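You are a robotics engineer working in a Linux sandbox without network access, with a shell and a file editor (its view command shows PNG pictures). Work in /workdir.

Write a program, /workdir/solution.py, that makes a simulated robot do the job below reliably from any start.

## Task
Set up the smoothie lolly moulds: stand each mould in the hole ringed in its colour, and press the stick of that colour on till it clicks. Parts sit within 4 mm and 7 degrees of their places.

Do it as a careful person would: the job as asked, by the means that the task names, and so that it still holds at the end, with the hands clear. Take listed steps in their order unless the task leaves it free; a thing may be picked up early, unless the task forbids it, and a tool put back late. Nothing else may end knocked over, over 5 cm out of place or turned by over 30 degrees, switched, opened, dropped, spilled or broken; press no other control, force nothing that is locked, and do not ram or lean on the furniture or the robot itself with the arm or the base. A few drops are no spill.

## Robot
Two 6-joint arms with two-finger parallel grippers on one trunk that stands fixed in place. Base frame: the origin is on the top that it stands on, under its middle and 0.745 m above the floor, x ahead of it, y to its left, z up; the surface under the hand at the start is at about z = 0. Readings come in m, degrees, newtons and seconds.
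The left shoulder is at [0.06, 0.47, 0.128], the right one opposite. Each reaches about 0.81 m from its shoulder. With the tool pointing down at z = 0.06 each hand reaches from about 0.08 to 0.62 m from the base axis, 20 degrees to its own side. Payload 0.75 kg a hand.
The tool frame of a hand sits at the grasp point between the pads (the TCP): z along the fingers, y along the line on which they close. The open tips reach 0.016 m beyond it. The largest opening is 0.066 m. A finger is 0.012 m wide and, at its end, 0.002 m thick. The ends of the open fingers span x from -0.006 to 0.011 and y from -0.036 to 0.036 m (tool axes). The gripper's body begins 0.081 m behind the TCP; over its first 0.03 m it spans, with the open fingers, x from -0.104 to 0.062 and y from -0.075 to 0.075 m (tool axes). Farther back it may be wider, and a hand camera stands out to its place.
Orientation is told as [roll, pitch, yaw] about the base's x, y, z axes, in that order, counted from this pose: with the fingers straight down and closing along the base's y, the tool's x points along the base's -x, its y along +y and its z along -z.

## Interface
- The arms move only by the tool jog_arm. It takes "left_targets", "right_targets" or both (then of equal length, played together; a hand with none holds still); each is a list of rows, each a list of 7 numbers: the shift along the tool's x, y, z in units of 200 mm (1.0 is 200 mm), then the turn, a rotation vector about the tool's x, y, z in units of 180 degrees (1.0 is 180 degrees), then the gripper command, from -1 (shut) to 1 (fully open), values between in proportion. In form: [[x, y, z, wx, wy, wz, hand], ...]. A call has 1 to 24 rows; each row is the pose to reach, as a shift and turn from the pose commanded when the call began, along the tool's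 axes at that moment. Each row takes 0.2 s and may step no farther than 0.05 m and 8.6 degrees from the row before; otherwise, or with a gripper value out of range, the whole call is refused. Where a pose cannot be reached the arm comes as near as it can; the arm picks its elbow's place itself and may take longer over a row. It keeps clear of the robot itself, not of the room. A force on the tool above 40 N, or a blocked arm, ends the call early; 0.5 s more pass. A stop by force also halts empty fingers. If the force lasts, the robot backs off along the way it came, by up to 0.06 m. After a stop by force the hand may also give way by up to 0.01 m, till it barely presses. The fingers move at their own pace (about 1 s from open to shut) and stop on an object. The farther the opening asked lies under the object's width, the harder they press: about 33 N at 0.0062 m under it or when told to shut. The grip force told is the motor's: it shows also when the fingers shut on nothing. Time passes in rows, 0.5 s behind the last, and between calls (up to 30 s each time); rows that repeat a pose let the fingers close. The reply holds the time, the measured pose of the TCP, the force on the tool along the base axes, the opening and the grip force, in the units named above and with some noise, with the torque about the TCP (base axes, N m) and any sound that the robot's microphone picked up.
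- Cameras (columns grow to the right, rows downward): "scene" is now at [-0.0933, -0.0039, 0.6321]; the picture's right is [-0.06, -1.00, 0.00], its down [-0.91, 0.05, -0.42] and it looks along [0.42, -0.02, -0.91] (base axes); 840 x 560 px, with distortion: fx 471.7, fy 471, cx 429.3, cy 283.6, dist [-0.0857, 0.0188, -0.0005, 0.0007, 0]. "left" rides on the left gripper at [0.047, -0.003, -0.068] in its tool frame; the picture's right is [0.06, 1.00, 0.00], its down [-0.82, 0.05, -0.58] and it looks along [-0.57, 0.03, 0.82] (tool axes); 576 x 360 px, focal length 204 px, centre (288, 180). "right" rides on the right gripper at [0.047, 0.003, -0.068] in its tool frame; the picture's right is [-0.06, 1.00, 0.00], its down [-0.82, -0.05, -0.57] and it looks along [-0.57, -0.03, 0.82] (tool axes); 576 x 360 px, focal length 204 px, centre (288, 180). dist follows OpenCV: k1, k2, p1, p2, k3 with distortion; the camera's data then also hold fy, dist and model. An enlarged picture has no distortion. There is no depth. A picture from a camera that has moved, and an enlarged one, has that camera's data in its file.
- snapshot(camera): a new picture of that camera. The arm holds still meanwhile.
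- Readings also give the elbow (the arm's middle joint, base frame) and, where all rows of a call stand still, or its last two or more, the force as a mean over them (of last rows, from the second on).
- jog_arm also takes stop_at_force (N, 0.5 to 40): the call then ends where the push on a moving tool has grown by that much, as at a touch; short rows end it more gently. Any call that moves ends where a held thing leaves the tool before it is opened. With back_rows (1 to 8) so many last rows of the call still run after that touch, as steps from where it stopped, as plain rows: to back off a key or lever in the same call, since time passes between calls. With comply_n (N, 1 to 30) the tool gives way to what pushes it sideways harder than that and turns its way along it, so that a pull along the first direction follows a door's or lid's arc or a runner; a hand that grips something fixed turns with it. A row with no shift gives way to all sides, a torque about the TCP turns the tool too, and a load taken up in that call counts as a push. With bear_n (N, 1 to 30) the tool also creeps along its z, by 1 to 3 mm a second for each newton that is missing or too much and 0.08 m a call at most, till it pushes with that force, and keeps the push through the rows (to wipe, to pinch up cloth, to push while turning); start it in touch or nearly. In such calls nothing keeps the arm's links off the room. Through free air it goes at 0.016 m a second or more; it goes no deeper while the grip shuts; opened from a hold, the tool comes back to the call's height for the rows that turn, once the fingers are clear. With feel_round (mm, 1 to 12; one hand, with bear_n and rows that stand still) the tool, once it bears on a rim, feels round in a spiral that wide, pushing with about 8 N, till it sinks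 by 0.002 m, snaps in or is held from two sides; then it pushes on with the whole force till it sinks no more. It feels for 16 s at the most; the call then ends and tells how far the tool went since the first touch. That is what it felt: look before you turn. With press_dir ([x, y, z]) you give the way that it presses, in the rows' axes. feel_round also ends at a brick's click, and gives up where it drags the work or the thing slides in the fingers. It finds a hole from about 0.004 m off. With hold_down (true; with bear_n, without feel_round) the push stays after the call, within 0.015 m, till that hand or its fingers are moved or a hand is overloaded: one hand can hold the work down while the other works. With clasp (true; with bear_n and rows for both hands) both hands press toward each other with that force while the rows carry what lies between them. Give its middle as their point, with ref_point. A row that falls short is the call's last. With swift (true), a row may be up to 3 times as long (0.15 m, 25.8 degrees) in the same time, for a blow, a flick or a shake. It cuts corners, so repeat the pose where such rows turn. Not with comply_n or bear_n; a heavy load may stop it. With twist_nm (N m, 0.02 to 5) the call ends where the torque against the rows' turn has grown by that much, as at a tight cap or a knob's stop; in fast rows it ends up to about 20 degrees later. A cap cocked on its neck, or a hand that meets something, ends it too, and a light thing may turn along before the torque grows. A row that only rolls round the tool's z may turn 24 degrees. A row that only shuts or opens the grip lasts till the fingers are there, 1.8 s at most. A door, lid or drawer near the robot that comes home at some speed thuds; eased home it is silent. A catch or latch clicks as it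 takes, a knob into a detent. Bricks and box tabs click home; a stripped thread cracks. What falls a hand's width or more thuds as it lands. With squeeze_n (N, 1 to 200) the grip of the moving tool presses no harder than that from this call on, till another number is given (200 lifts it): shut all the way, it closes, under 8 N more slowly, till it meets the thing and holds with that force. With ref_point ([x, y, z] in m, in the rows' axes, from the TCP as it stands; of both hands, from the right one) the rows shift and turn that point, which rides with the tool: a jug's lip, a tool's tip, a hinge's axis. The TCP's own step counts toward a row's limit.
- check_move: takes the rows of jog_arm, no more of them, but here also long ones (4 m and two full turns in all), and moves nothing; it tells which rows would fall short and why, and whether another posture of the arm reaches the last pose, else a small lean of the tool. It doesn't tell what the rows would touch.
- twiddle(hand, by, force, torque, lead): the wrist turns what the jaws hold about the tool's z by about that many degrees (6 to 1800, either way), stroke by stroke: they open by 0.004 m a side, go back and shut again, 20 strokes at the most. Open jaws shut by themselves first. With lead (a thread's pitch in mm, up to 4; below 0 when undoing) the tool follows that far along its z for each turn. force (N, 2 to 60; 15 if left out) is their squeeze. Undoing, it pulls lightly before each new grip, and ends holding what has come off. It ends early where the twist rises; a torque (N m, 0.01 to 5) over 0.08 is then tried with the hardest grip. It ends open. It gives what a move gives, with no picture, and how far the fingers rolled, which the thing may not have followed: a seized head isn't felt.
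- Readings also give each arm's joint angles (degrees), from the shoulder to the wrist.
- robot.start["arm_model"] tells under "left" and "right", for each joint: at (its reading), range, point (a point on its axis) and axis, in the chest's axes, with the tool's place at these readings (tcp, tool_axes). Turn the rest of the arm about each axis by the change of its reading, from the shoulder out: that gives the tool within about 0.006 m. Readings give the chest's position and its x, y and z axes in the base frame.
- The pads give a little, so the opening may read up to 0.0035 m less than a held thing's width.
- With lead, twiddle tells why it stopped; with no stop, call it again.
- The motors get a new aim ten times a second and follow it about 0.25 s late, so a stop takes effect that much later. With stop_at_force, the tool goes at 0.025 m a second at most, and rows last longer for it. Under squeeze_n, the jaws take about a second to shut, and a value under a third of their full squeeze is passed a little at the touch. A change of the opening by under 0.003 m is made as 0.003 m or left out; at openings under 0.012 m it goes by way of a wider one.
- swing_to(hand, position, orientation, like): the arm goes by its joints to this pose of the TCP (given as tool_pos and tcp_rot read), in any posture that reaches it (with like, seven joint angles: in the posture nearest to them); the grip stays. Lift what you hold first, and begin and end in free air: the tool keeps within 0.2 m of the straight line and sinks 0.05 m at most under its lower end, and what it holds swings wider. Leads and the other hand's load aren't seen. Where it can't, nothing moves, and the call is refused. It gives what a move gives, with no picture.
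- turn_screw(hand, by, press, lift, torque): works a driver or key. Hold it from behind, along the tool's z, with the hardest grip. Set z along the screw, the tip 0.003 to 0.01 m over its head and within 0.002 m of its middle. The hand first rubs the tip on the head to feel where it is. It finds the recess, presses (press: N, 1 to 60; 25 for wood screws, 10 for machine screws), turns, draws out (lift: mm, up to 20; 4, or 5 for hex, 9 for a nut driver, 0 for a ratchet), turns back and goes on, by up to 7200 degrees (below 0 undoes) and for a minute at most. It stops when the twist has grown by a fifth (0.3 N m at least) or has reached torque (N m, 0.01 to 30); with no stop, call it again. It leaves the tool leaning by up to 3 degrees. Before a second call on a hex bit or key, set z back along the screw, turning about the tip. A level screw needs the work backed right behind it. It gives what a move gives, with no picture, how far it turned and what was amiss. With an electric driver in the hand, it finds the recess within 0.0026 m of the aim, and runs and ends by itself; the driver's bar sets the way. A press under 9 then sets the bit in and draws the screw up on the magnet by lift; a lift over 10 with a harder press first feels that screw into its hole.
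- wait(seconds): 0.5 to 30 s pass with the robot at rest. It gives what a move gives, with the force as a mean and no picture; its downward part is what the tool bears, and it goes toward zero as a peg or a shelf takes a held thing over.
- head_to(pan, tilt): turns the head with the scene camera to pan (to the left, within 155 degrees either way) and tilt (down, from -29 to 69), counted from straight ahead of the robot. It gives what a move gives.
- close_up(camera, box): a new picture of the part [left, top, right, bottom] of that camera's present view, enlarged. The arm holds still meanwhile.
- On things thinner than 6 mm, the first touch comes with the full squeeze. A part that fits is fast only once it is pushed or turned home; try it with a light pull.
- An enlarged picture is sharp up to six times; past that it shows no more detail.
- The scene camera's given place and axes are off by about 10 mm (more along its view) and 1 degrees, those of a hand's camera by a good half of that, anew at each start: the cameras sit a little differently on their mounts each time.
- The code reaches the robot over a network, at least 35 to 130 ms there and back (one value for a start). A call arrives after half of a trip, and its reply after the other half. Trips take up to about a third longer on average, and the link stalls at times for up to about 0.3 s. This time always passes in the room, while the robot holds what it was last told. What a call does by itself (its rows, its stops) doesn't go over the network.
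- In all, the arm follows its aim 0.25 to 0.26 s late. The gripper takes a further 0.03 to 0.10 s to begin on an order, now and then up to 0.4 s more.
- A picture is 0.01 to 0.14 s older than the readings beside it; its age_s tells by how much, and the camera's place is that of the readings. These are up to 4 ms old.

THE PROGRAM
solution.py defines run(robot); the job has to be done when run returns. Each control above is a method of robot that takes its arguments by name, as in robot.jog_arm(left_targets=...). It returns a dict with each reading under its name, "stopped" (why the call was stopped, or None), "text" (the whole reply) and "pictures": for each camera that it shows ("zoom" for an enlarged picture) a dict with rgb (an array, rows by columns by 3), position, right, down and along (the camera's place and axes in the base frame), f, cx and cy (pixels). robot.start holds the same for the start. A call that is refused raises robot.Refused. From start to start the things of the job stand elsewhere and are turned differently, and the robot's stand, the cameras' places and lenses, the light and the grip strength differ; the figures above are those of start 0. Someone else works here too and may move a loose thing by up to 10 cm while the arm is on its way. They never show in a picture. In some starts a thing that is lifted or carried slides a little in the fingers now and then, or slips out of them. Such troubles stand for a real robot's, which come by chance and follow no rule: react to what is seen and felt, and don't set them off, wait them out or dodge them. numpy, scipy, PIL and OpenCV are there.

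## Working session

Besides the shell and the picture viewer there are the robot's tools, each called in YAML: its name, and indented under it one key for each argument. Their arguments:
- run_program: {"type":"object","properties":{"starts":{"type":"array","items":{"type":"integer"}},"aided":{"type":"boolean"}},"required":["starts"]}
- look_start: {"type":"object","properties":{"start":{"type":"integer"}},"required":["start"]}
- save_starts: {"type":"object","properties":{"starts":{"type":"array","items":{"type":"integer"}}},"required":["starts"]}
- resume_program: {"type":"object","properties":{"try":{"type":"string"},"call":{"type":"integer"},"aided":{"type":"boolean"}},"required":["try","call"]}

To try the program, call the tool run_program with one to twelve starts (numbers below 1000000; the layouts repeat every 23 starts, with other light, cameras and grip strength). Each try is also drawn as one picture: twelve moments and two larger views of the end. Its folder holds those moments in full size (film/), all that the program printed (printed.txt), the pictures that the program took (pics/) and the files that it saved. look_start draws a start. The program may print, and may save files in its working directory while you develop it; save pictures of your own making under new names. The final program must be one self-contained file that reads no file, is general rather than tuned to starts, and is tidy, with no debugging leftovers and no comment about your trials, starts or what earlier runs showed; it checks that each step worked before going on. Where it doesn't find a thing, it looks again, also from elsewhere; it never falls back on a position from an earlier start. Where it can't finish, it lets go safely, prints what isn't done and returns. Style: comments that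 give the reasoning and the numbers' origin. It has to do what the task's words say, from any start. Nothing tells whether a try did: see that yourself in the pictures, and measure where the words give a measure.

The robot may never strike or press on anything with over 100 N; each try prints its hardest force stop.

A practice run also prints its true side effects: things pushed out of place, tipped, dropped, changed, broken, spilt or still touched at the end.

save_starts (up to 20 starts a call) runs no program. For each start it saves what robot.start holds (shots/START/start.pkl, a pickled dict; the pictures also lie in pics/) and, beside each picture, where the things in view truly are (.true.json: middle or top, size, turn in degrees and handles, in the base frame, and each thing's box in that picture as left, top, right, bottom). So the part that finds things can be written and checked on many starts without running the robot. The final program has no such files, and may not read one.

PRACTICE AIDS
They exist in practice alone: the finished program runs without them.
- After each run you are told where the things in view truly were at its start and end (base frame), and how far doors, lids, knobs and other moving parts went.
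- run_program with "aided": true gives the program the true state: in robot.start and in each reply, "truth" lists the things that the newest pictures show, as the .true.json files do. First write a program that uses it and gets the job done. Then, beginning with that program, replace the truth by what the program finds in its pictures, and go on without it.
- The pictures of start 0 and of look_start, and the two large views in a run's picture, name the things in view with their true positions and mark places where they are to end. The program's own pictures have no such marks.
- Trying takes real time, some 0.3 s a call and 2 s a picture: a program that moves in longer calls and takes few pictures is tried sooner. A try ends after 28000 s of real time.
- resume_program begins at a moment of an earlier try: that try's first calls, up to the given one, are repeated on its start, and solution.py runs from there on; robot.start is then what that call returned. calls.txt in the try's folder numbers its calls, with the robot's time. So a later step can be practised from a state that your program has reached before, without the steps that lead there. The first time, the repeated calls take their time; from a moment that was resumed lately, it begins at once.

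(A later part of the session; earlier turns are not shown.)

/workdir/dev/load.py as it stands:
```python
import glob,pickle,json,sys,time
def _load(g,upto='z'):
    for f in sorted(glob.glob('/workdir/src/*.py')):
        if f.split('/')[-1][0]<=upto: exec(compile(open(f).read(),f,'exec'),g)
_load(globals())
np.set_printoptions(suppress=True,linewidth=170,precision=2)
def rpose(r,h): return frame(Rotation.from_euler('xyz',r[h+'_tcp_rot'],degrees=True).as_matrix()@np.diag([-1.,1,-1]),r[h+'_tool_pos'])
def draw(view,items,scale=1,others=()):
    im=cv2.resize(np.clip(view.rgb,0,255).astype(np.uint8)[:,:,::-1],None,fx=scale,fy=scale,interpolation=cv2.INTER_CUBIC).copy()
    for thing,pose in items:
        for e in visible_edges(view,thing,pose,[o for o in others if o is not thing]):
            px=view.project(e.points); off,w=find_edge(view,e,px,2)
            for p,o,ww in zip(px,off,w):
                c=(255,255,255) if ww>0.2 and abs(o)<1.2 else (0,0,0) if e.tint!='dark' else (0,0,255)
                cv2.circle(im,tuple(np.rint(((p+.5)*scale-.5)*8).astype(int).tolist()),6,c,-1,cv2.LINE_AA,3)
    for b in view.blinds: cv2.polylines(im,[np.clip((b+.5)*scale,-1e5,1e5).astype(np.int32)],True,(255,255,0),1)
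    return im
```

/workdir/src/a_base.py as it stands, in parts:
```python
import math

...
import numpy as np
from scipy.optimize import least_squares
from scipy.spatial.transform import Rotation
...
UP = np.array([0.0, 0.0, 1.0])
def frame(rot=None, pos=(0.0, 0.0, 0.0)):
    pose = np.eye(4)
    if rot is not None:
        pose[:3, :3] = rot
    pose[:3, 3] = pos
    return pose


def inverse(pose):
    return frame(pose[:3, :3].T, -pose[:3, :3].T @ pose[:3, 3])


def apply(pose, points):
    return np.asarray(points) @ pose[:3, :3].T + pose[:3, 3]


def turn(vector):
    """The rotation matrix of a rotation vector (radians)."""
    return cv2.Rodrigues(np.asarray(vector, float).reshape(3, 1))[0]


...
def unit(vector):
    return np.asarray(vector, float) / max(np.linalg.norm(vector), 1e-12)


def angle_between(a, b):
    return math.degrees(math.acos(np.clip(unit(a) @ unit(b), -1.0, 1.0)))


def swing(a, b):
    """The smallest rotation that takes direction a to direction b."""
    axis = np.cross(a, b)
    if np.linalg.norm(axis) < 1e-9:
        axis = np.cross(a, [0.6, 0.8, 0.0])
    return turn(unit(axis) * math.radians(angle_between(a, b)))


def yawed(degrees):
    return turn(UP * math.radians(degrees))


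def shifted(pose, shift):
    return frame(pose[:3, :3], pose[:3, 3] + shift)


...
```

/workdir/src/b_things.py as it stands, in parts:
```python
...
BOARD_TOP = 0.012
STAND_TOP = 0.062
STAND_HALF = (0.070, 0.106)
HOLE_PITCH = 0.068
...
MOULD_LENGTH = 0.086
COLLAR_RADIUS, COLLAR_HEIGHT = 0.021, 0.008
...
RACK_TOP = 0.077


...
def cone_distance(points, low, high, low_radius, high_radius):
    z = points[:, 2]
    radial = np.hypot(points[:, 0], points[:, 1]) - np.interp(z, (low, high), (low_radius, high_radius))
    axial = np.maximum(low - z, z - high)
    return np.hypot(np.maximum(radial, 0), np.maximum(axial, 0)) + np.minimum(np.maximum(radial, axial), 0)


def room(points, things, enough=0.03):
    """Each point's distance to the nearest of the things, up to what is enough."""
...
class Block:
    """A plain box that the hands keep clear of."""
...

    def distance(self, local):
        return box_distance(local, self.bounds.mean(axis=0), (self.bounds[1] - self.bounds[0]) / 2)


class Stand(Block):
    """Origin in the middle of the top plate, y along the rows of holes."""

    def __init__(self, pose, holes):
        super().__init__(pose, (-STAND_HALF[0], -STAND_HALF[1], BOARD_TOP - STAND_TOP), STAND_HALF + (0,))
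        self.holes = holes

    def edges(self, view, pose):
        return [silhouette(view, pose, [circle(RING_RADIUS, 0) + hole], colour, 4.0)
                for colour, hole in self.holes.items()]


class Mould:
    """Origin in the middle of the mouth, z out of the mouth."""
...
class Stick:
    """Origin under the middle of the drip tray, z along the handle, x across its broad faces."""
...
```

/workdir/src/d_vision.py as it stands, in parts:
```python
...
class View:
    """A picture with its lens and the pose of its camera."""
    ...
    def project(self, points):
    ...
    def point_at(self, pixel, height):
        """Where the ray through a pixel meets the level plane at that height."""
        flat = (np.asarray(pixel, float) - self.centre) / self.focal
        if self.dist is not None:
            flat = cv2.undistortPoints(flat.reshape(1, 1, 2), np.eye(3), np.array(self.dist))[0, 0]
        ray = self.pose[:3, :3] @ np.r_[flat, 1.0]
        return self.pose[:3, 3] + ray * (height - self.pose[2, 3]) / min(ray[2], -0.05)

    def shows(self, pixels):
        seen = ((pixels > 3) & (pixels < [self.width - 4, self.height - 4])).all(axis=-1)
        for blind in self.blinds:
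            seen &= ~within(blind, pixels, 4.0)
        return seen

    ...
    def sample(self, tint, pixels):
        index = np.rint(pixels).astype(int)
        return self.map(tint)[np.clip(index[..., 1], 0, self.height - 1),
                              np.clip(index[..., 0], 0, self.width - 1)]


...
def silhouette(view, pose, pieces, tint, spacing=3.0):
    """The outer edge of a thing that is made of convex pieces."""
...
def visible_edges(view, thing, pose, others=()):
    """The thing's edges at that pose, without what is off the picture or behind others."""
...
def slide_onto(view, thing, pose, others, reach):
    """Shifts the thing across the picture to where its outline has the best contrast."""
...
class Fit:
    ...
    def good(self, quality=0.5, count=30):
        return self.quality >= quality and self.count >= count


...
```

```bash
cd /workdir; python3 - <<'E'
s=open('src/b_things.py').read()
s=s.replace("STAND_TOP = 0.062\n","BOARD_HALF = (0.13, 0.31)\nLEAFLET_HALF_WIDTH, LEAFLET_LENGTH, LEAFLET_LEAN = 0.21, 0.303, 29.2\nSTAND_TOP = 0.062\n")
s=s.replace("RACK_TOP = 0.077\n","RACK_TOP, RACK_MARGIN = 0.077, 0.032\n")
s=s.replace('''class Stand(Block):''','''class Sheet(Block):
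    """A block with a pale rectangular face: the drying board or the leaflet."""

    def __init__(self, pose, low, high, face):
        super().__init__(pose, low, high)
        self.face = np.array(face, float)

    def edges(self, view, pose):
        return [silhouette(view, pose, [self.face], "paper", 6.0)]


def board_at(pose):
    """Origin on the table under its middle."""
    x, y = BOARD_HALF
    return Sheet(pose, (-x, -y, -0.02), (x, y, BOARD_TOP),
                 [(i * x, j * y, z) for i in (-1, 1) for j in (-1, 1) for z in (0.004, BOARD_TOP)])


def leaflet_at(pose):
    """Origin in the middle of its lower edge, z up its face, x to its back, where its prop is."""
    y = LEAFLET_HALF_WIDTH
    return Sheet(pose, (-0.002, -y, -0.1), (0.2, y, LEAFLET_LENGTH),
                 [(0, j * y, z) for j in (-1, 1) for z in (0.003, LEAFLET_LENGTH)])


class Post:
    """An upright round part of the robot that the hands keep clear of."""

    def __init__(self, pose, radius, height):
        self.pose, self.bounds = pose, np.array([[-radius, -radius, 0], [radius, radius, height]])

    def distance(self, local):
        return cone_distance(local, 0, self.bounds[1, 2], self.bounds[1, 0], self.bounds[1, 0])


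class Stand(Block):''')
s=s.replace('''    def distance(self, local):
        return cone_distance(local, -MOULD_LENGTH, 0,''','''    # Ways to rest on a level surface: the axis's angle from upright and the origin's height.
    # On its side it lies on its collar and its foot, so the taper lifts the mouth by 5.5 degrees.
    rests = ((0.0, MOULD_LENGTH), (84.5, COLLAR_RADIUS + 0.0007))
    middle = np.array([0, 0, -0.04])

    def distance(self, local):
        return cone_distance(local, -MOULD_LENGTH, 0,''')
s=s.replace('''    def distance(self, local):
        return np.minimum.reduce([''','''    # It hangs in a socket on its plug, or lies on the tray's rim and on its handle or its blade.
    rests = ((0.0, PLUG_DEPTH), (114.0, TRAY_RADIUS * 0.93), (69.0, TRAY_RADIUS * 0.93))
    middle = np.array([0, 0, 0.008])

    def distance(self, local):
        return np.minimum.reduce([''')
open('src/b_things.py','w').write(s)
E
cat > src/f_scene.py <<'E'


# --------------------------------------------------------------------------
# Where everything is, from the camera on the head.
# --------------------------------------------------------------------------

def heading_of(pose, axis=0):
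    return math.degrees(math.atan2(pose[1, axis], pose[0, axis]))


def tilt_of(pose):
    return angle_between(pose[:3, 2], UP)


def find_stand(view):
    """The stand's rough pose and each colour's hole: six rings on a 2 x 3 grid, seen from above."""
    cell = 0.003
    xs, ys = np.arange(0.0, 0.6, cell), np.arange(-0.45, 0.45, cell)
    plane = np.stack(np.meshgrid(xs, ys, [STAND_TOP], indexing="ij"), -1)[:, :, 0]
    pixels = view.project(plane)
    radius = np.hypot(*np.mgrid[-11:12, -11:12]) * cell
    band, outside = (radius > 0.019) & (radius < 0.0245), (radius > 0.028) & (radius < 0.033)
    inside = radius < 0.014
    kernel = band / band.sum() - outside / outside.sum() - 0.3 * inside / inside.sum()
    rings = np.array([cv2.filter2D(view.sample(colour, pixels) * view.shows(pixels), -1, kernel) for colour in COLOURS])
    rings = np.array([cv2.dilate(ring, np.ones((3, 3))) for ring in rings])
    grid = np.array([(i / 2, j, 0) for i in (-1, 1) for j in (-1, 0, 1)]) * HOLE_PITCH
    strongest, best = rings.max(axis=0), (-1.0, 0, (0, 0))
    for yaw in range(-90, 90, 3):
        steps = np.rint(grid @ yawed(yaw).T / cell).astype(int)
        total = sum(np.roll(strongest, -step[:2], (0, 1)) for step in steps)
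        best = max(best, (total.max(), yaw, np.unravel_index(total.argmax(), total.shape)))
    _, yaw, (row, column) = best
    steps = np.rint(grid @ yawed(yaw).T / cell).astype(int) + [row, column, 0]
    votes = rings[:, steps[:, 0] % len(xs), steps[:, 1] % len(ys)]
    colours, holes = linear_sum_assignment(-votes)
    if votes[colours, holes].min() < 0.1:
        return None
    return Stand(frame(yawed(yaw), plane[row, column]), {COLOURS[c]: grid[h] for c, h in zip(colours, holes)})


def levelling(stand_pose, camera):
    """The least move of the camera that makes the stand level at its true height."""
    tip = frame(None, camera) @ frame(swing(stand_pose[:3, 2], UP)) @ frame(None, -camera)
    ray = (tip @ stand_pose)[:3, 3] - camera
    return frame(None, ray * (STAND_TOP - (tip @ stand_pose)[2, 3]) / ray[2]) @ tip


class Scene:
    """The things' poses, in a base frame that is levelled on the stand."""

    def __init__(self, link, arms):
        self.link = link
        self.correction = np.eye(4)  # from the scene camera's told pose to its true one
        self.stand = self.board = self.leaflet = self.rack = None
        self.moulds = {colour: Mould(colour) for colour in COLOURS}
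        self.sticks = {colour: Stick(colour) for colour in COLOURS}
        # The head's mast leans back from its foot at the origin; each arm stands on a plate and a turret.
        self.robot_parts = [Post(frame(turn([0, -0.15, 0])), 0.04, 0.7), Post(np.eye(4), 0.06, 0.07)]
        for arm in arms:
            foot = frame(None, arm.shoulder * [1, 1, 0])
            self.robot_parts += [Post(foot, 0.115, 0.025), Post(foot, 0.075, 0.16)]

    def parts(self):
        return [part for part in [*self.moulds.values(), *self.sticks.values()] if part.pose is not None]

    def solids(self, but=()):
        things = [self.stand, self.board, self.leaflet, self.rack] + self.parts()
        return [thing for thing in things if thing is not None and thing not in but]

    def screens(self, thing):
        """What can hide a thing. The board never does, and the leaflet's face is flat."""
        return self.solids((thing, self.board))

    def picture(self, around=None, radius=0.09):
        """A picture from the head, enlarged round a point if one is given."""
        box = None
        if around is not None:
            middle = self.whole.project(np.asarray(around))
            half = radius * self.whole.focal[0] / np.linalg.norm(around - self.whole.pose[:3, 3]) * np.array([1.5, 1.0])
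            size = np.array([self.whole.width, self.whole.height])
            half = np.minimum(half, size / 2 - 1)
            middle = np.clip(middle, half + 1, size - half - 1)
            box = np.r_[middle - half, middle + half]
        view = self.link.picture("scene", box)
        view.pose = view.told @ self.correction
        if box is None:
            self.whole = view
        return view

    def level_on_stand(self, stand):
        """The rings give the camera's true tilt and height, which its mount leaves in doubt."""
        view = self.picture(stand.pose[:3, 3], 0.10)
        start = slide_onto(view, stand, stand.pose, (), 30)[0]
        found = fit([view], stand, stand.pose, (3, 5, 0.02, 0.03), start=start, reaches=(20, 14, 9, 6, 4, 3, 2, 2))
        if not found.good(0.5, 200):
            return False
        move = levelling(found.pose, view.pose[:3, 3])
        self.correction = inverse(view.told) @ move @ view.pose
        self.whole.pose = self.whole.told @ self.correction
        stand.pose = move @ found.pose
        self.stand = stand
        return True

    def find_sheets(self, view):
        """The board that the stand is on, and the leaflet that leans back behind it."""
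        under = frame(self.stand.pose[:3, :3], self.stand.pose[:3, 3] * [1, 1, 0])
        lean = turn([0, math.radians(LEAFLET_LEAN), 0])
        searches = (("board", board_at, [frame(None, (x, y, 0)) for x in (-0.03, 0.03) for y in (-0.12, -0.06, 0, 0.06, 0.12)]),
                    ("leaflet", leaflet_at, [frame(lean, (x, y, 0)) for x in (0.18, 0.22) for y in np.arange(-0.2, 0.21, 0.04)]))
        for name, make, offsets in searches:
            sheet, hiding = make(None), self.solids((self.board, self.leaflet))
            slid = sorted((slide_onto(view, sheet, under @ offset, hiding, 18) for offset in offsets), key=lambda s: -s[1])
            fits = [fit([view], sheet, self.dropped_to(view, pose, 0.0), (0.2, 4, 0.02, 0.0005), hiding,
                        reaches=(14, 10, 7, 5, 3, 2)) for pose, _ in slid[:3]]
            best = max(fits, key=lambda found: found.count)
            if best.good(0.3, 40):
                setattr(self, name, make(best.pose))
            elif getattr(self, name) is None:
                # Unseen, it is taken to fill all the room that was searched for it.
                sheet = make(under @ offsets[0] @ frame(None, (0, -offsets[0][1, 3], 0)))
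                sheet.bounds[:, 1] += offsets[0][1, 3], offsets[-1][1, 3]
                setattr(self, name, sheet)

    @staticmethod
    def dropped_to(view, pose, height):
        """The pose moved along its line of sight to that height."""
        camera = view.pose[:3, 3]
        return frame(pose[:3, :3], camera + (pose[:3, 3] - camera) * (height - camera[2]) / (pose[2, 3] - camera[2]))

    def over(self, block, point, margin=0.0):
        """Whether a point is above a level block's top, grown by the margin."""
        local = apply(inverse(block.pose), point)[:2]
        return (local > block.bounds[0, :2] - margin).all() and (local < block.bounds[1, :2] + margin).all()

    def can_rest(self, part, pose, ground):
        """Whether there is something at that height to bear the part."""
        point = apply(pose, part.middle)
        upright = tilt_of(pose) < 30
        on_stand = self.over(self.stand, point, 0.005)
        if upright and part.kind == "stick":
            return on_stand if ground != RACK_TOP else not on_stand and self.over(self.board, point)
        if ground == 0.0:
            return not self.over(self.board, point, -0.012) and room(point[None], [self.leaflet])[0] > 0.005
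        if ground == BOARD_TOP:
            return self.over(self.board, point, 0.005) and (upright or not self.over(self.stand, point, -0.01))
        if ground == STAND_TOP:
            return on_stand
        return ground == RACK_TOP and self.rack is not None and self.over(self.rack, point, 0.005)

    def refine(self, views, part, pose, level=0.008):
        """Fits a part that rests on something level, so that its tilt and height are known."""
        return fit(views, part, pose, (1.0, 12.0, level, 0.001), self.screens(part), reaches=(6, 4, 3, 2, 2))

    def search(self, view, part):
        """The best fit of a part in any way that it can rest, tried on each patch of its colour."""
        mask = view.map(part.colour) > 0.5
        if part.colour == "orange":  # wood has the same hue, but its patches are wide and faint
            strength = view.map("orange")
            mask = (strength > 0.5) & (strength - cv2.medianBlur((strength * 255).astype(np.uint8), 61) / 255 > 0.35)
        mask = cv2.morphologyEx(mask.astype(np.uint8), cv2.MORPH_CLOSE, np.ones((3, 3)))
        _, _, stats, middles = cv2.connectedComponentsWithStats(mask)
        patches = [i for i in 1 + np.argsort(-stats[1:, cv2.CC_STAT_AREA])[:14] if stats[i, cv2.CC_STAT_AREA] > 50]
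        grounds = (0.0, BOARD_TOP, STAND_TOP, RACK_TOP, BOARD_TOP + MOULD_LENGTH - PLUG_DEPTH / 2)
        screens, guesses = self.screens(part), []
        for middle in middles[patches]:
            for (tilt, height), ground in itertools.product(part.rests, grounds):
                for heading in range(0, 360, 30) if tilt else (heading_of(self.stand.pose),):
                    rot = yawed(heading) @ turn([0, math.radians(tilt), 0])
                    anchor = rot @ part.middle * (1.0 if tilt else 0.4)
                    pose = frame(rot, view.point_at(middle, ground + height + anchor[2]) - anchor)
                    if not self.can_rest(part, pose, ground):
                        if not tilt or heading == 0 and not self.can_rest(part, shifted(pose, anchor), ground):
                            break
                        continue
                    slid, contrast = slide_onto(view, part, pose, screens, 12)
                    guesses.append((contrast, ground, self.dropped_to(view, slid, pose[2, 3])))
        guesses.sort(key=lambda guess: -guess[0])
        fits = [(self.refine([view], part, pose), ground) for _, ground, pose in guesses[:10]]
        fits = [found for found, ground in fits if found.good(0.45, 14) and self.can_rest(part, found.pose, ground)]
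        return max(fits, key=lambda found: self.merit(view, part, found), default=None)

    def merit(self, view, part, found):
        """Outline that fits counts for a pose, outline that does not and a wrong colour within against it."""
        edge = visible_edges(view, part, found.pose, self.screens(part))[0]
        pixels = view.project(edge.points)
        inward = np.vstack([pixels + (pixels.mean(axis=0) - pixels) * share for share in (0.25, 0.5, 0.75)])
        return found.count * found.quality ** 2 * view.sample(part.colour, inward).mean()

    def find_rack(self):
        """The rack reaches a little beyond the sticks that hang in it."""
        points = [stick.pose[:3, 3] for stick in self.sticks.values()
                  if stick.pose is not None and tilt_of(stick.pose) < 20 and not self.over(self.stand, stick.pose[:3, 3])]
        if self.rack is None and len(points) >= 4:
            local = apply(inverse(self.board.pose), np.array(points))
            self.rack = Block(self.board.pose, np.r_[local.min(axis=0)[:2] - RACK_MARGIN, 0],
                              np.r_[local.max(axis=0)[:2] + RACK_MARGIN, RACK_TOP])
E
sed -i 's/^import math/import itertools\nimport math/; s/import least_squares/import least_squares, linear_sum_assignment/' src/a_base.py
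cat > dev/t_scene.py <<'E'
from load import *
class FakeLink:
    def __init__(s,d): s.d=d
    def picture(s,cam,box=None): return View(s.d['pictures']['scene'])
class A:
    def __init__(s,y): s.shoulder=np.array([.06,y,.128])
def one(s,show=False):
    d=pickle.load(open(f'shots/{s}/start.pkl','rb')); T={t['name']:t for t in json.load(open(f'shots/{s}/pics/000_scene.true.json'))['things']}
    t0=time.time(); sc=Scene(FakeLink(d),[A(.47),A(-.47)]); v=sc.picture(); st=find_stand(v)
    start=slide_onto(v,st,st.pose,(),8)[0]; f=fit([v],st,st.pose,(1,5,.02,.012),start=start)
    mv=levelling(f.pose,v.pose[:3,3]); v.pose=mv@v.pose; st.pose=mv@f.pose; sc.stand=st
    E=frame(None,T['lolly stand']['centre'][:2]+[.062])@inverse(st.pose)
    msg=f'{s} stand q{f.quality:.2f}'
    if list(st.holes['green'])!=[.034,.068,0] or list(st.holes['yellow'])!=[-.034,-.068,0]: msg+=' HOLES'
    sc.find_sheets(v)
    msg+=f" board {np.round((apply(E,sc.board.pose[:3,3])[:2]-T['grey drying board']['centre'][:2])*1000)}"
    if 'lolly leaflet' in T: msg+=f" leaf {np.round((apply(E,sc.leaflet.pose[:3,3]+.095*unit(sc.leaflet.pose[:3,0]*[1,1,0]))[:2]-T['lolly leaflet']['centre'][:2])*1000)} {heading_of(E@sc.leaflet.pose)-90-T['lolly leaflet']['yaw']:.0f} {sc.leaflet.bounds[1,1]:.2f}"
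    errs=[];qs=[]
    for p in [*sc.sticks.values(),*sc.moulds.values()]:
        if p.kind=='mould': sc.find_rack()
        f=sc.search(v,p)
        if f is None: msg+=f' MISS {p.colour} {p.kind}'; continue
        p.pose=f.pose; t=T[f'{p.colour} lolly {p.kind}']; c=apply(E@f.pose,[0,0,-.043 if p.kind=='mould' else -.008])
        e=(c-t['centre'])*1000; errs.append(np.linalg.norm(e)); qs.append(f.quality)
        if np.linalg.norm(e)>7 or abs(tilt_of(f.pose)-t['tilt'])>10: msg+=f' BAD {p.colour} {p.kind} {np.round(e)} tilt {tilt_of(f.pose):.0f}/{t["tilt"]} q{f.quality:.2f} n{f.count}'
        elif t['tilt']>10: msg+=f' [lying {heading_of(E@f.pose,2):.0f}/{t["yaw"]:.0f}]'
    print(msg,f'err {np.median(errs):.1f} qmin {min(qs):.2f} t {time.time()-t0:.1f}')
    if show: cv2.imwrite('dev/t.png',draw(v,[(p,p.pose) for p in sc.parts()+[sc.board,sc.leaflet]],2,sc.solids([sc.board])))
if __name__=='__main__':
    for s in (map(int,sys.argv[1:]) if len(sys.argv)>1 else range(40)): one(s,len(sys.argv)==2)
E
python3 dev/t_scene.py $(seq 0 22)
```

```text
Traceback (most recent call last):
  File "/workdir/dev/t_scene.py", line 30, in <module>
    for s in (map(int,sys.argv[1:]) if len(sys.argv)>1 else range(40)): one(s,len(sys.argv)==2)
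                                                                        ~~~^^^^^^^^^^^^^^^^^^^^
  File "/workdir/dev/t_scene.py", line 10, in one
    start=slide_onto(v,st,st.pose,(),8)[0]; f=fit([v],st,st.pose,(1,5,.02,.012),start=start)
                          ^^^^^^^
AttributeError: 'NoneType' object has no attribute 'pose'
```

```bash
cd /workdir && ls -la . src dev && wc -l src/*.py dev/*.py && cat src/a_base.py src/b_things.py
```

```text
.:
total 36
drwxr-xr-x  8 agent agent 4096 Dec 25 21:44 .
drwxr-xr-x 22 root  root  4096 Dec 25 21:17 ..
drwxr-xr-x  3 agent agent 4096 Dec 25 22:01 dev
drwxr-xr-x  2 agent agent 4096 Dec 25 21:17 pics
drwxr-xr-x  5 agent agent 4096 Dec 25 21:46 runs
drwxr-xr-x 42 agent agent 4096 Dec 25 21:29 shots
-rw-r--r--  1 agent agent 1163 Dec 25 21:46 solution.py
drwxr-xr-x  3 agent agent 4096 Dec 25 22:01 src
drwxr-xr-x  3 agent agent 4096 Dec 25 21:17 start0

dev:
total 18256
drwxr-xr-x 3 agent agent    4096 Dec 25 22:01 .
drwxr-xr-x 8 agent agent    4096 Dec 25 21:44 ..
drwxr-xr-x 2 agent agent    4096 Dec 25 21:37 __pycache__
-rw-r--r-- 1 agent agent     908 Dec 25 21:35 c1.py
-rw-r--r-- 1 agent agent     902 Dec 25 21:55 c10.py
-rw-r--r-- 1 agent agent    1818 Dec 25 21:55 c11.py
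-rw-r--r-- 1 agent agent    1133 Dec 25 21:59 c12.py
-rw-r--r-- 1 agent agent     933 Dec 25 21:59 c13.py
-rw-r--r-- 1 agent agent    1061 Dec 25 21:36 c2.py
-rw-r--r-- 1 agent agent     756 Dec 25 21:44 c3.py
-rw-r--r-- 1 agent agent    1191 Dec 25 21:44 c4.py
-rw-r--r-- 1 agent agent    2205 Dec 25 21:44 c5.py
-rw-r--r-- 1 agent agent    1425 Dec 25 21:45 c6.py
-rw-r--r-- 1 agent agent     289 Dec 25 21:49 c7.py
-rw-r--r-- 1 agent agent     556 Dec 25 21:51 c8.py
-rw-r--r-- 1 agent agent    2883 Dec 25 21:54 c9.py
-rw-r--r-- 1 agent agent    1188 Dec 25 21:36 ex.py
-rw-r--r-- 1 agent agent    4116 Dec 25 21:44 fit0.py
-rw-r--r-- 1 agent agent    2495 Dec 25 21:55 geo.py
-rw-r--r-- 1 agent agent    1135 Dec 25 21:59 load.py
-rw-r--r-- 1 agent agent 4074407 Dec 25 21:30 m0.png
-rw-r--r-- 1 agent agent 4105906 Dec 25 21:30 m1.png
-rw-r--r-- 1 agent agent 4155672 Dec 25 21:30 m2.png
-rw-r--r-- 1 agent agent 4209494 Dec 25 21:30 m3.png
-rw-r--r-- 1 agent agent     802 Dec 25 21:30 mont.py
-rw-r--r-- 1 agent agent     617 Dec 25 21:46 plot.py
-rw-r--r-- 1 agent agent  286507 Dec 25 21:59 t.png
-rw-r--r-- 1 agent agent 1749959 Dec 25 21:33 t2.png
-rw-r--r-- 1 agent agent    2268 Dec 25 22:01 t_scene.py
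-rw-r--r-- 1 agent agent     573 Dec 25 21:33 tile.py

src:
total 72
drwxr-xr-x 3 agent agent  4096 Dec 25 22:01 .
drwxr-xr-x 8 agent agent  4096 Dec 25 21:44 ..
drwxr-xr-x 2 agent agent  4096 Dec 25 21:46 __pycache__
-rw-r--r-- 1 agent agent  1740 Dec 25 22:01 a_base.py
-rw-r--r-- 1 agent agent  8254 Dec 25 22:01 b_things.py
-rw-r--r-- 1 agent agent  3498 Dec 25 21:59 c_kin.py
-rw-r--r-- 1 agent agent 12643 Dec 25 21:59 d_vision.py
-rw-r--r-- 1 agent agent 10163 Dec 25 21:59 e_arm.py
-rw-r--r-- 1 agent agent 11349 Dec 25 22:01 f_scene.py
   68 src/a_base.py
  191 src/b_things.py
   70 src/c_kin.py
  254 src/d_vision.py
  213 src/e_arm.py
  197 src/f_scene.py
   16 dev/c1.py
   12 dev/c10.py
   28 dev/c11.py
   18 dev/c12.py
   12 dev/c13.py
   20 dev/c2.py
   14 dev/c3.py
   24 dev/c4.py
   38 dev/c5.py
   26 dev/c6.py
    5 dev/c7.py
   12 dev/c8.py
   52 dev/c9.py
   21 dev/ex.py
   74 dev/fit0.py
   41 dev/geo.py
   17 dev/load.py
   17 dev/mont.py
    9 dev/plot.py
   30 dev/t_scene.py
   11 dev/tile.py
 1490 total
import itertools
import math

import cv2
import numpy as np
from scipy.optimize import least_squares, linear_sum_assignment
from scipy.spatial.transform import Rotation


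# --------------------------------------------------------------------------
# Poses are 4 x 4 matrices; a_b takes coordinates in frame b to frame a.
# --------------------------------------------------------------------------

UP = np.array([0.0, 0.0, 1.0])


def frame(rot=None, pos=(0.0, 0.0, 0.0)):
    pose = np.eye(4)
    if rot is not None:
        pose[:3, :3] = rot
    pose[:3, 3] = pos
    return pose


def inverse(pose):
    return frame(pose[:3, :3].T, -pose[:3, :3].T @ pose[:3, 3])


def apply(pose, points):
    return np.asarray(points) @ pose[:3, :3].T + pose[:3, 3]


def turn(vector):
    """The rotation matrix of a rotation vector (radians)."""
    return cv2.Rodrigues(np.asarray(vector, float).reshape(3, 1))[0]


def turn_vector(rot):
    return Rotation.from_matrix(rot).as_rotvec()


def unit(vector):
    return np.asarray(vector, float) / max(np.linalg.norm(vector), 1e-12)


def angle_between(a, b):
    return math.degrees(math.acos(np.clip(unit(a) @ unit(b), -1.0, 1.0)))


def swing(a, b):
    """The smallest rotation that takes direction a to direction b."""
    axis = np.cross(a, b)
    if np.linalg.norm(axis) < 1e-9:
        axis = np.cross(a, [0.6, 0.8, 0.0])
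    return turn(unit(axis) * math.radians(angle_between(a, b)))


def yawed(degrees):
    return turn(UP * math.radians(degrees))


def shifted(pose, shift):
    return frame(pose[:3, :3], pose[:3, 3] + shift)


def circle(radius, z, count=48):
    a = np.arange(count) * 2 * math.pi / count
    return np.c_[radius * np.cos(a), radius * np.sin(a), np.full(count, z)]


# --------------------------------------------------------------------------
# The things of the job. Sizes are in metres, measured in enlarged pictures.
# --------------------------------------------------------------------------

BOARD_TOP = 0.012
BOARD_HALF = (0.13, 0.31)
LEAFLET_HALF_WIDTH, LEAFLET_LENGTH, LEAFLET_LEAN = 0.21, 0.303, 29.2
STAND_TOP = 0.062
STAND_HALF = (0.070, 0.106)
HOLE_PITCH = 0.068
RING_RADIUS = 0.0255

MOULD_LENGTH = 0.086
COLLAR_RADIUS, COLLAR_HEIGHT = 0.021, 0.008
NECK_RADIUS, FOOT_RADIUS, MOUTH_RADIUS = 0.019, 0.0135, 0.017

TRAY_RADIUS, TRAY_HEIGHT = 0.0245, 0.0035
HANDLE_HALF, HANDLE_TOP = (0.0055, 0.0085), 0.045
PLUG_RADIUS, PLUG_DEPTH = 0.0165, 0.0067
BLADE_HALF, BLADE_DEPTH = (0.0015, 0.006), 0.061
RACK_TOP, RACK_MARGIN = 0.077, 0.032


def box_distance(points, centre, half):
    beyond = np.abs(points - centre) - half
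    return np.linalg.norm(np.maximum(beyond, 0), axis=1) + np.minimum(beyond.max(axis=1), 0)


def cone_distance(points, low, high, low_radius, high_radius):
    z = points[:, 2]
    radial = np.hypot(points[:, 0], points[:, 1]) - np.interp(z, (low, high), (low_radius, high_radius))
    axial = np.maximum(low - z, z - high)
    return np.hypot(np.maximum(radial, 0), np.maximum(axial, 0)) + np.minimum(np.maximum(radial, axial), 0)


def room(points, things, enough=0.03):
    """Each point's distance to the nearest of the things, up to what is enough."""
    distance = np.full(len(points), enough)
    for thing in things:
        local = (points - thing.pose[:3, 3]) @ thing.pose[:3, :3]
        near = ((local > thing.bounds[0] - enough) & (local < thing.bounds[1] + enough)).all(axis=1)
        if near.any():
            distance[near] = np.minimum(distance[near], thing.distance(local[near]))
    return distance


def rounded_bar(half, low, high, radius):
    """Corner points of a bar along z whose long edges and top are rounded."""
    points = []
    for z, shrink in ((low, 0), (high - radius, 0), (high - 0.3 * radius, 0.3 * radius), (high, radius)):
        arc = circle(radius - shrink, z, 16)
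        side = np.sign(circle(1, 0, 16) + circle(1, 0, 16)[np.r_[1:16, 0]])
        points.append(arc + side * [half[0] - radius, half[1] - radius, 0])
    return np.vstack(points)


class Block:
    """A plain box that the hands keep clear of."""

    def __init__(self, pose, low, high):
        self.pose, self.bounds = pose, np.array([low, high])

    def distance(self, local):
        return box_distance(local, self.bounds.mean(axis=0), (self.bounds[1] - self.bounds[0]) / 2)


class Sheet(Block):
    """A block with a pale rectangular face: the drying board or the leaflet."""

    def __init__(self, pose, low, high, face):
        super().__init__(pose, low, high)
        self.face = np.array(face, float)

    def edges(self, view, pose):
        return [silhouette(view, pose, [self.face], "paper", 6.0)]


def board_at(pose):
    """Origin on the table under its middle."""
    x, y = BOARD_HALF
    return Sheet(pose, (-x, -y, -0.02), (x, y, BOARD_TOP),
                 [(i * x, j * y, z) for i in (-1, 1) for j in (-1, 1) for z in (0.004, BOARD_TOP)])


def leaflet_at(pose):
    """Origin in the middle of its lower edge, z up its face, x to its back, where its prop is."""
    y = LEAFLET_HALF_WIDTH
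    return Sheet(pose, (-0.002, -y, -0.1), (0.2, y, LEAFLET_LENGTH),
                 [(0, j * y, z) for j in (-1, 1) for z in (0.003, LEAFLET_LENGTH)])


class Post:
    """An upright round part of the robot that the hands keep clear of."""

    def __init__(self, pose, radius, height):
        self.pose, self.bounds = pose, np.array([[-radius, -radius, 0], [radius, radius, height]])

    def distance(self, local):
        return cone_distance(local, 0, self.bounds[1, 2], self.bounds[1, 0], self.bounds[1, 0])


class Stand(Block):
    """Origin in the middle of the top plate, y along the rows of holes."""

    def __init__(self, pose, holes):
        super().__init__(pose, (-STAND_HALF[0], -STAND_HALF[1], BOARD_TOP - STAND_TOP), STAND_HALF + (0,))
        self.holes = holes

    def edges(self, view, pose):
        return [silhouette(view, pose, [circle(RING_RADIUS, 0) + hole], colour, 4.0)
                for colour, hole in self.holes.items()]


class Mould:
    """Origin in the middle of the mouth, z out of the mouth."""

    kind = "mould"

    def __init__(self, colour, pose=None):
        self.colour, self.pose = colour, pose
        self.bounds = np.array([[-COLLAR_RADIUS, -COLLAR_RADIUS, -MOULD_LENGTH], [COLLAR_RADIUS, COLLAR_RADIUS, 0]])
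        self.pieces = [np.vstack([circle(COLLAR_RADIUS, 0), circle(COLLAR_RADIUS, -COLLAR_HEIGHT)]),
                       np.vstack([circle(NECK_RADIUS, -COLLAR_HEIGHT), circle(FOOT_RADIUS, -MOULD_LENGTH)])]

    # Ways to rest on a level surface: the axis's angle from upright and the origin's height.
    # On its side it lies on its collar and its foot, so the taper lifts the mouth by 5.5 degrees.
    rests = ((0.0, MOULD_LENGTH), (84.5, COLLAR_RADIUS + 0.0007))
    middle = np.array([0, 0, -0.04])

    def distance(self, local):
        return cone_distance(local, -MOULD_LENGTH, 0, FOOT_RADIUS, COLLAR_RADIUS + 0.0005)

    def edges(self, view, pose):
        edges = [silhouette(view, pose, self.pieces, self.colour)]
        if angle_between(view.pose[:3, 3] - pose[:3, 3], pose[:3, 2]) < 72:
            points, normals, _ = rim_of(view, apply(pose, circle(MOUTH_RADIUS, 0)), 3.0)
            edges.append(Edge(points, -normals, self.colour, shade=True))
        return edges


class Stick:
    """Origin under the middle of the drip tray, z along the handle, x across its broad faces."""

    kind = "stick"

    def __init__(self, colour, pose=None):
        self.colour, self.pose = colour, pose
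        self.bounds = np.array([[-TRAY_RADIUS, -TRAY_RADIUS, -BLADE_DEPTH], [TRAY_RADIUS, TRAY_RADIUS, HANDLE_TOP]])
        self.pieces = [np.vstack([circle(TRAY_RADIUS, 0), circle(TRAY_RADIUS, TRAY_HEIGHT)]),
                       rounded_bar(HANDLE_HALF, TRAY_HEIGHT, HANDLE_TOP, 0.0035),
                       np.vstack([circle(PLUG_RADIUS, 0, 24), circle(PLUG_RADIUS, -PLUG_DEPTH, 24)]),
                       rounded_bar(BLADE_HALF, PLUG_DEPTH, BLADE_DEPTH, 0.001) * [1, 1, -1]]

    # It hangs in a socket on its plug, or lies on the tray's rim and on its handle or its blade.
    rests = ((0.0, PLUG_DEPTH), (114.0, TRAY_RADIUS * 0.93), (69.0, TRAY_RADIUS * 0.93))
    middle = np.array([0, 0, 0.008])

    def distance(self, local):
        return np.minimum.reduce([
            cone_distance(local, 0, TRAY_HEIGHT, TRAY_RADIUS, TRAY_RADIUS),
            box_distance(local, (0, 0, HANDLE_TOP / 2), HANDLE_HALF + (HANDLE_TOP / 2,)),
            box_distance(local, (0, 0, -BLADE_DEPTH / 2), BLADE_HALF + (BLADE_DEPTH / 2,))])

    def edges(self, view, pose):
        return [silhouette(view, pose, self.pieces, self.colour)]


class Fingers:
    """The open fingertips as the hand's camera sees them, in the tool's frame."""

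    def __init__(self, opening):
        # Per finger: the flank's ridge, the end of the tip, and the far edge of the gripping face.
        near, far = np.array([0.0077, opening / 2, 0.0163]), np.array([-0.0021, opening / 2, 0.0163])
        ridge, face = np.array([0.205, 0.424, -1]), np.array([-0.356, 0.097, -1])
        corner = near + [0, 0.002, 0]
        lines = [np.linspace(corner + 0.002 * ridge, corner + 0.028 * ridge, 24),
                 np.linspace(0.85 * near + 0.15 * far, 0.15 * near + 0.85 * far, 8),
                 np.linspace(far + 0.002 * face, far + 0.04 * face, 24)]
        body = np.array([near, far, corner, corner + 0.065 * ridge, far + 0.07 * face,
                         corner + 0.065 * ridge + [-0.03, 0.05, 0]])
        self.lines = lines + [line * [1, -1, 1] for line in lines]
        self.bodies = [body, body * [1, -1, 1]]

    def edges(self, view, pose):
        normals = []
        for line, side in zip(self.lines, (1, -1, -1, -1, 1, 1)):
            ends = view.project(apply(pose, line[[0, -1]]))
            normals.append(np.tile(unit(ends[1] - ends[0])[::-1] * [side, -side], (len(line), 1)))
        return [Edge(apply(pose, np.vstack(self.lines)), np.vstack(normals), "dark")]
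```

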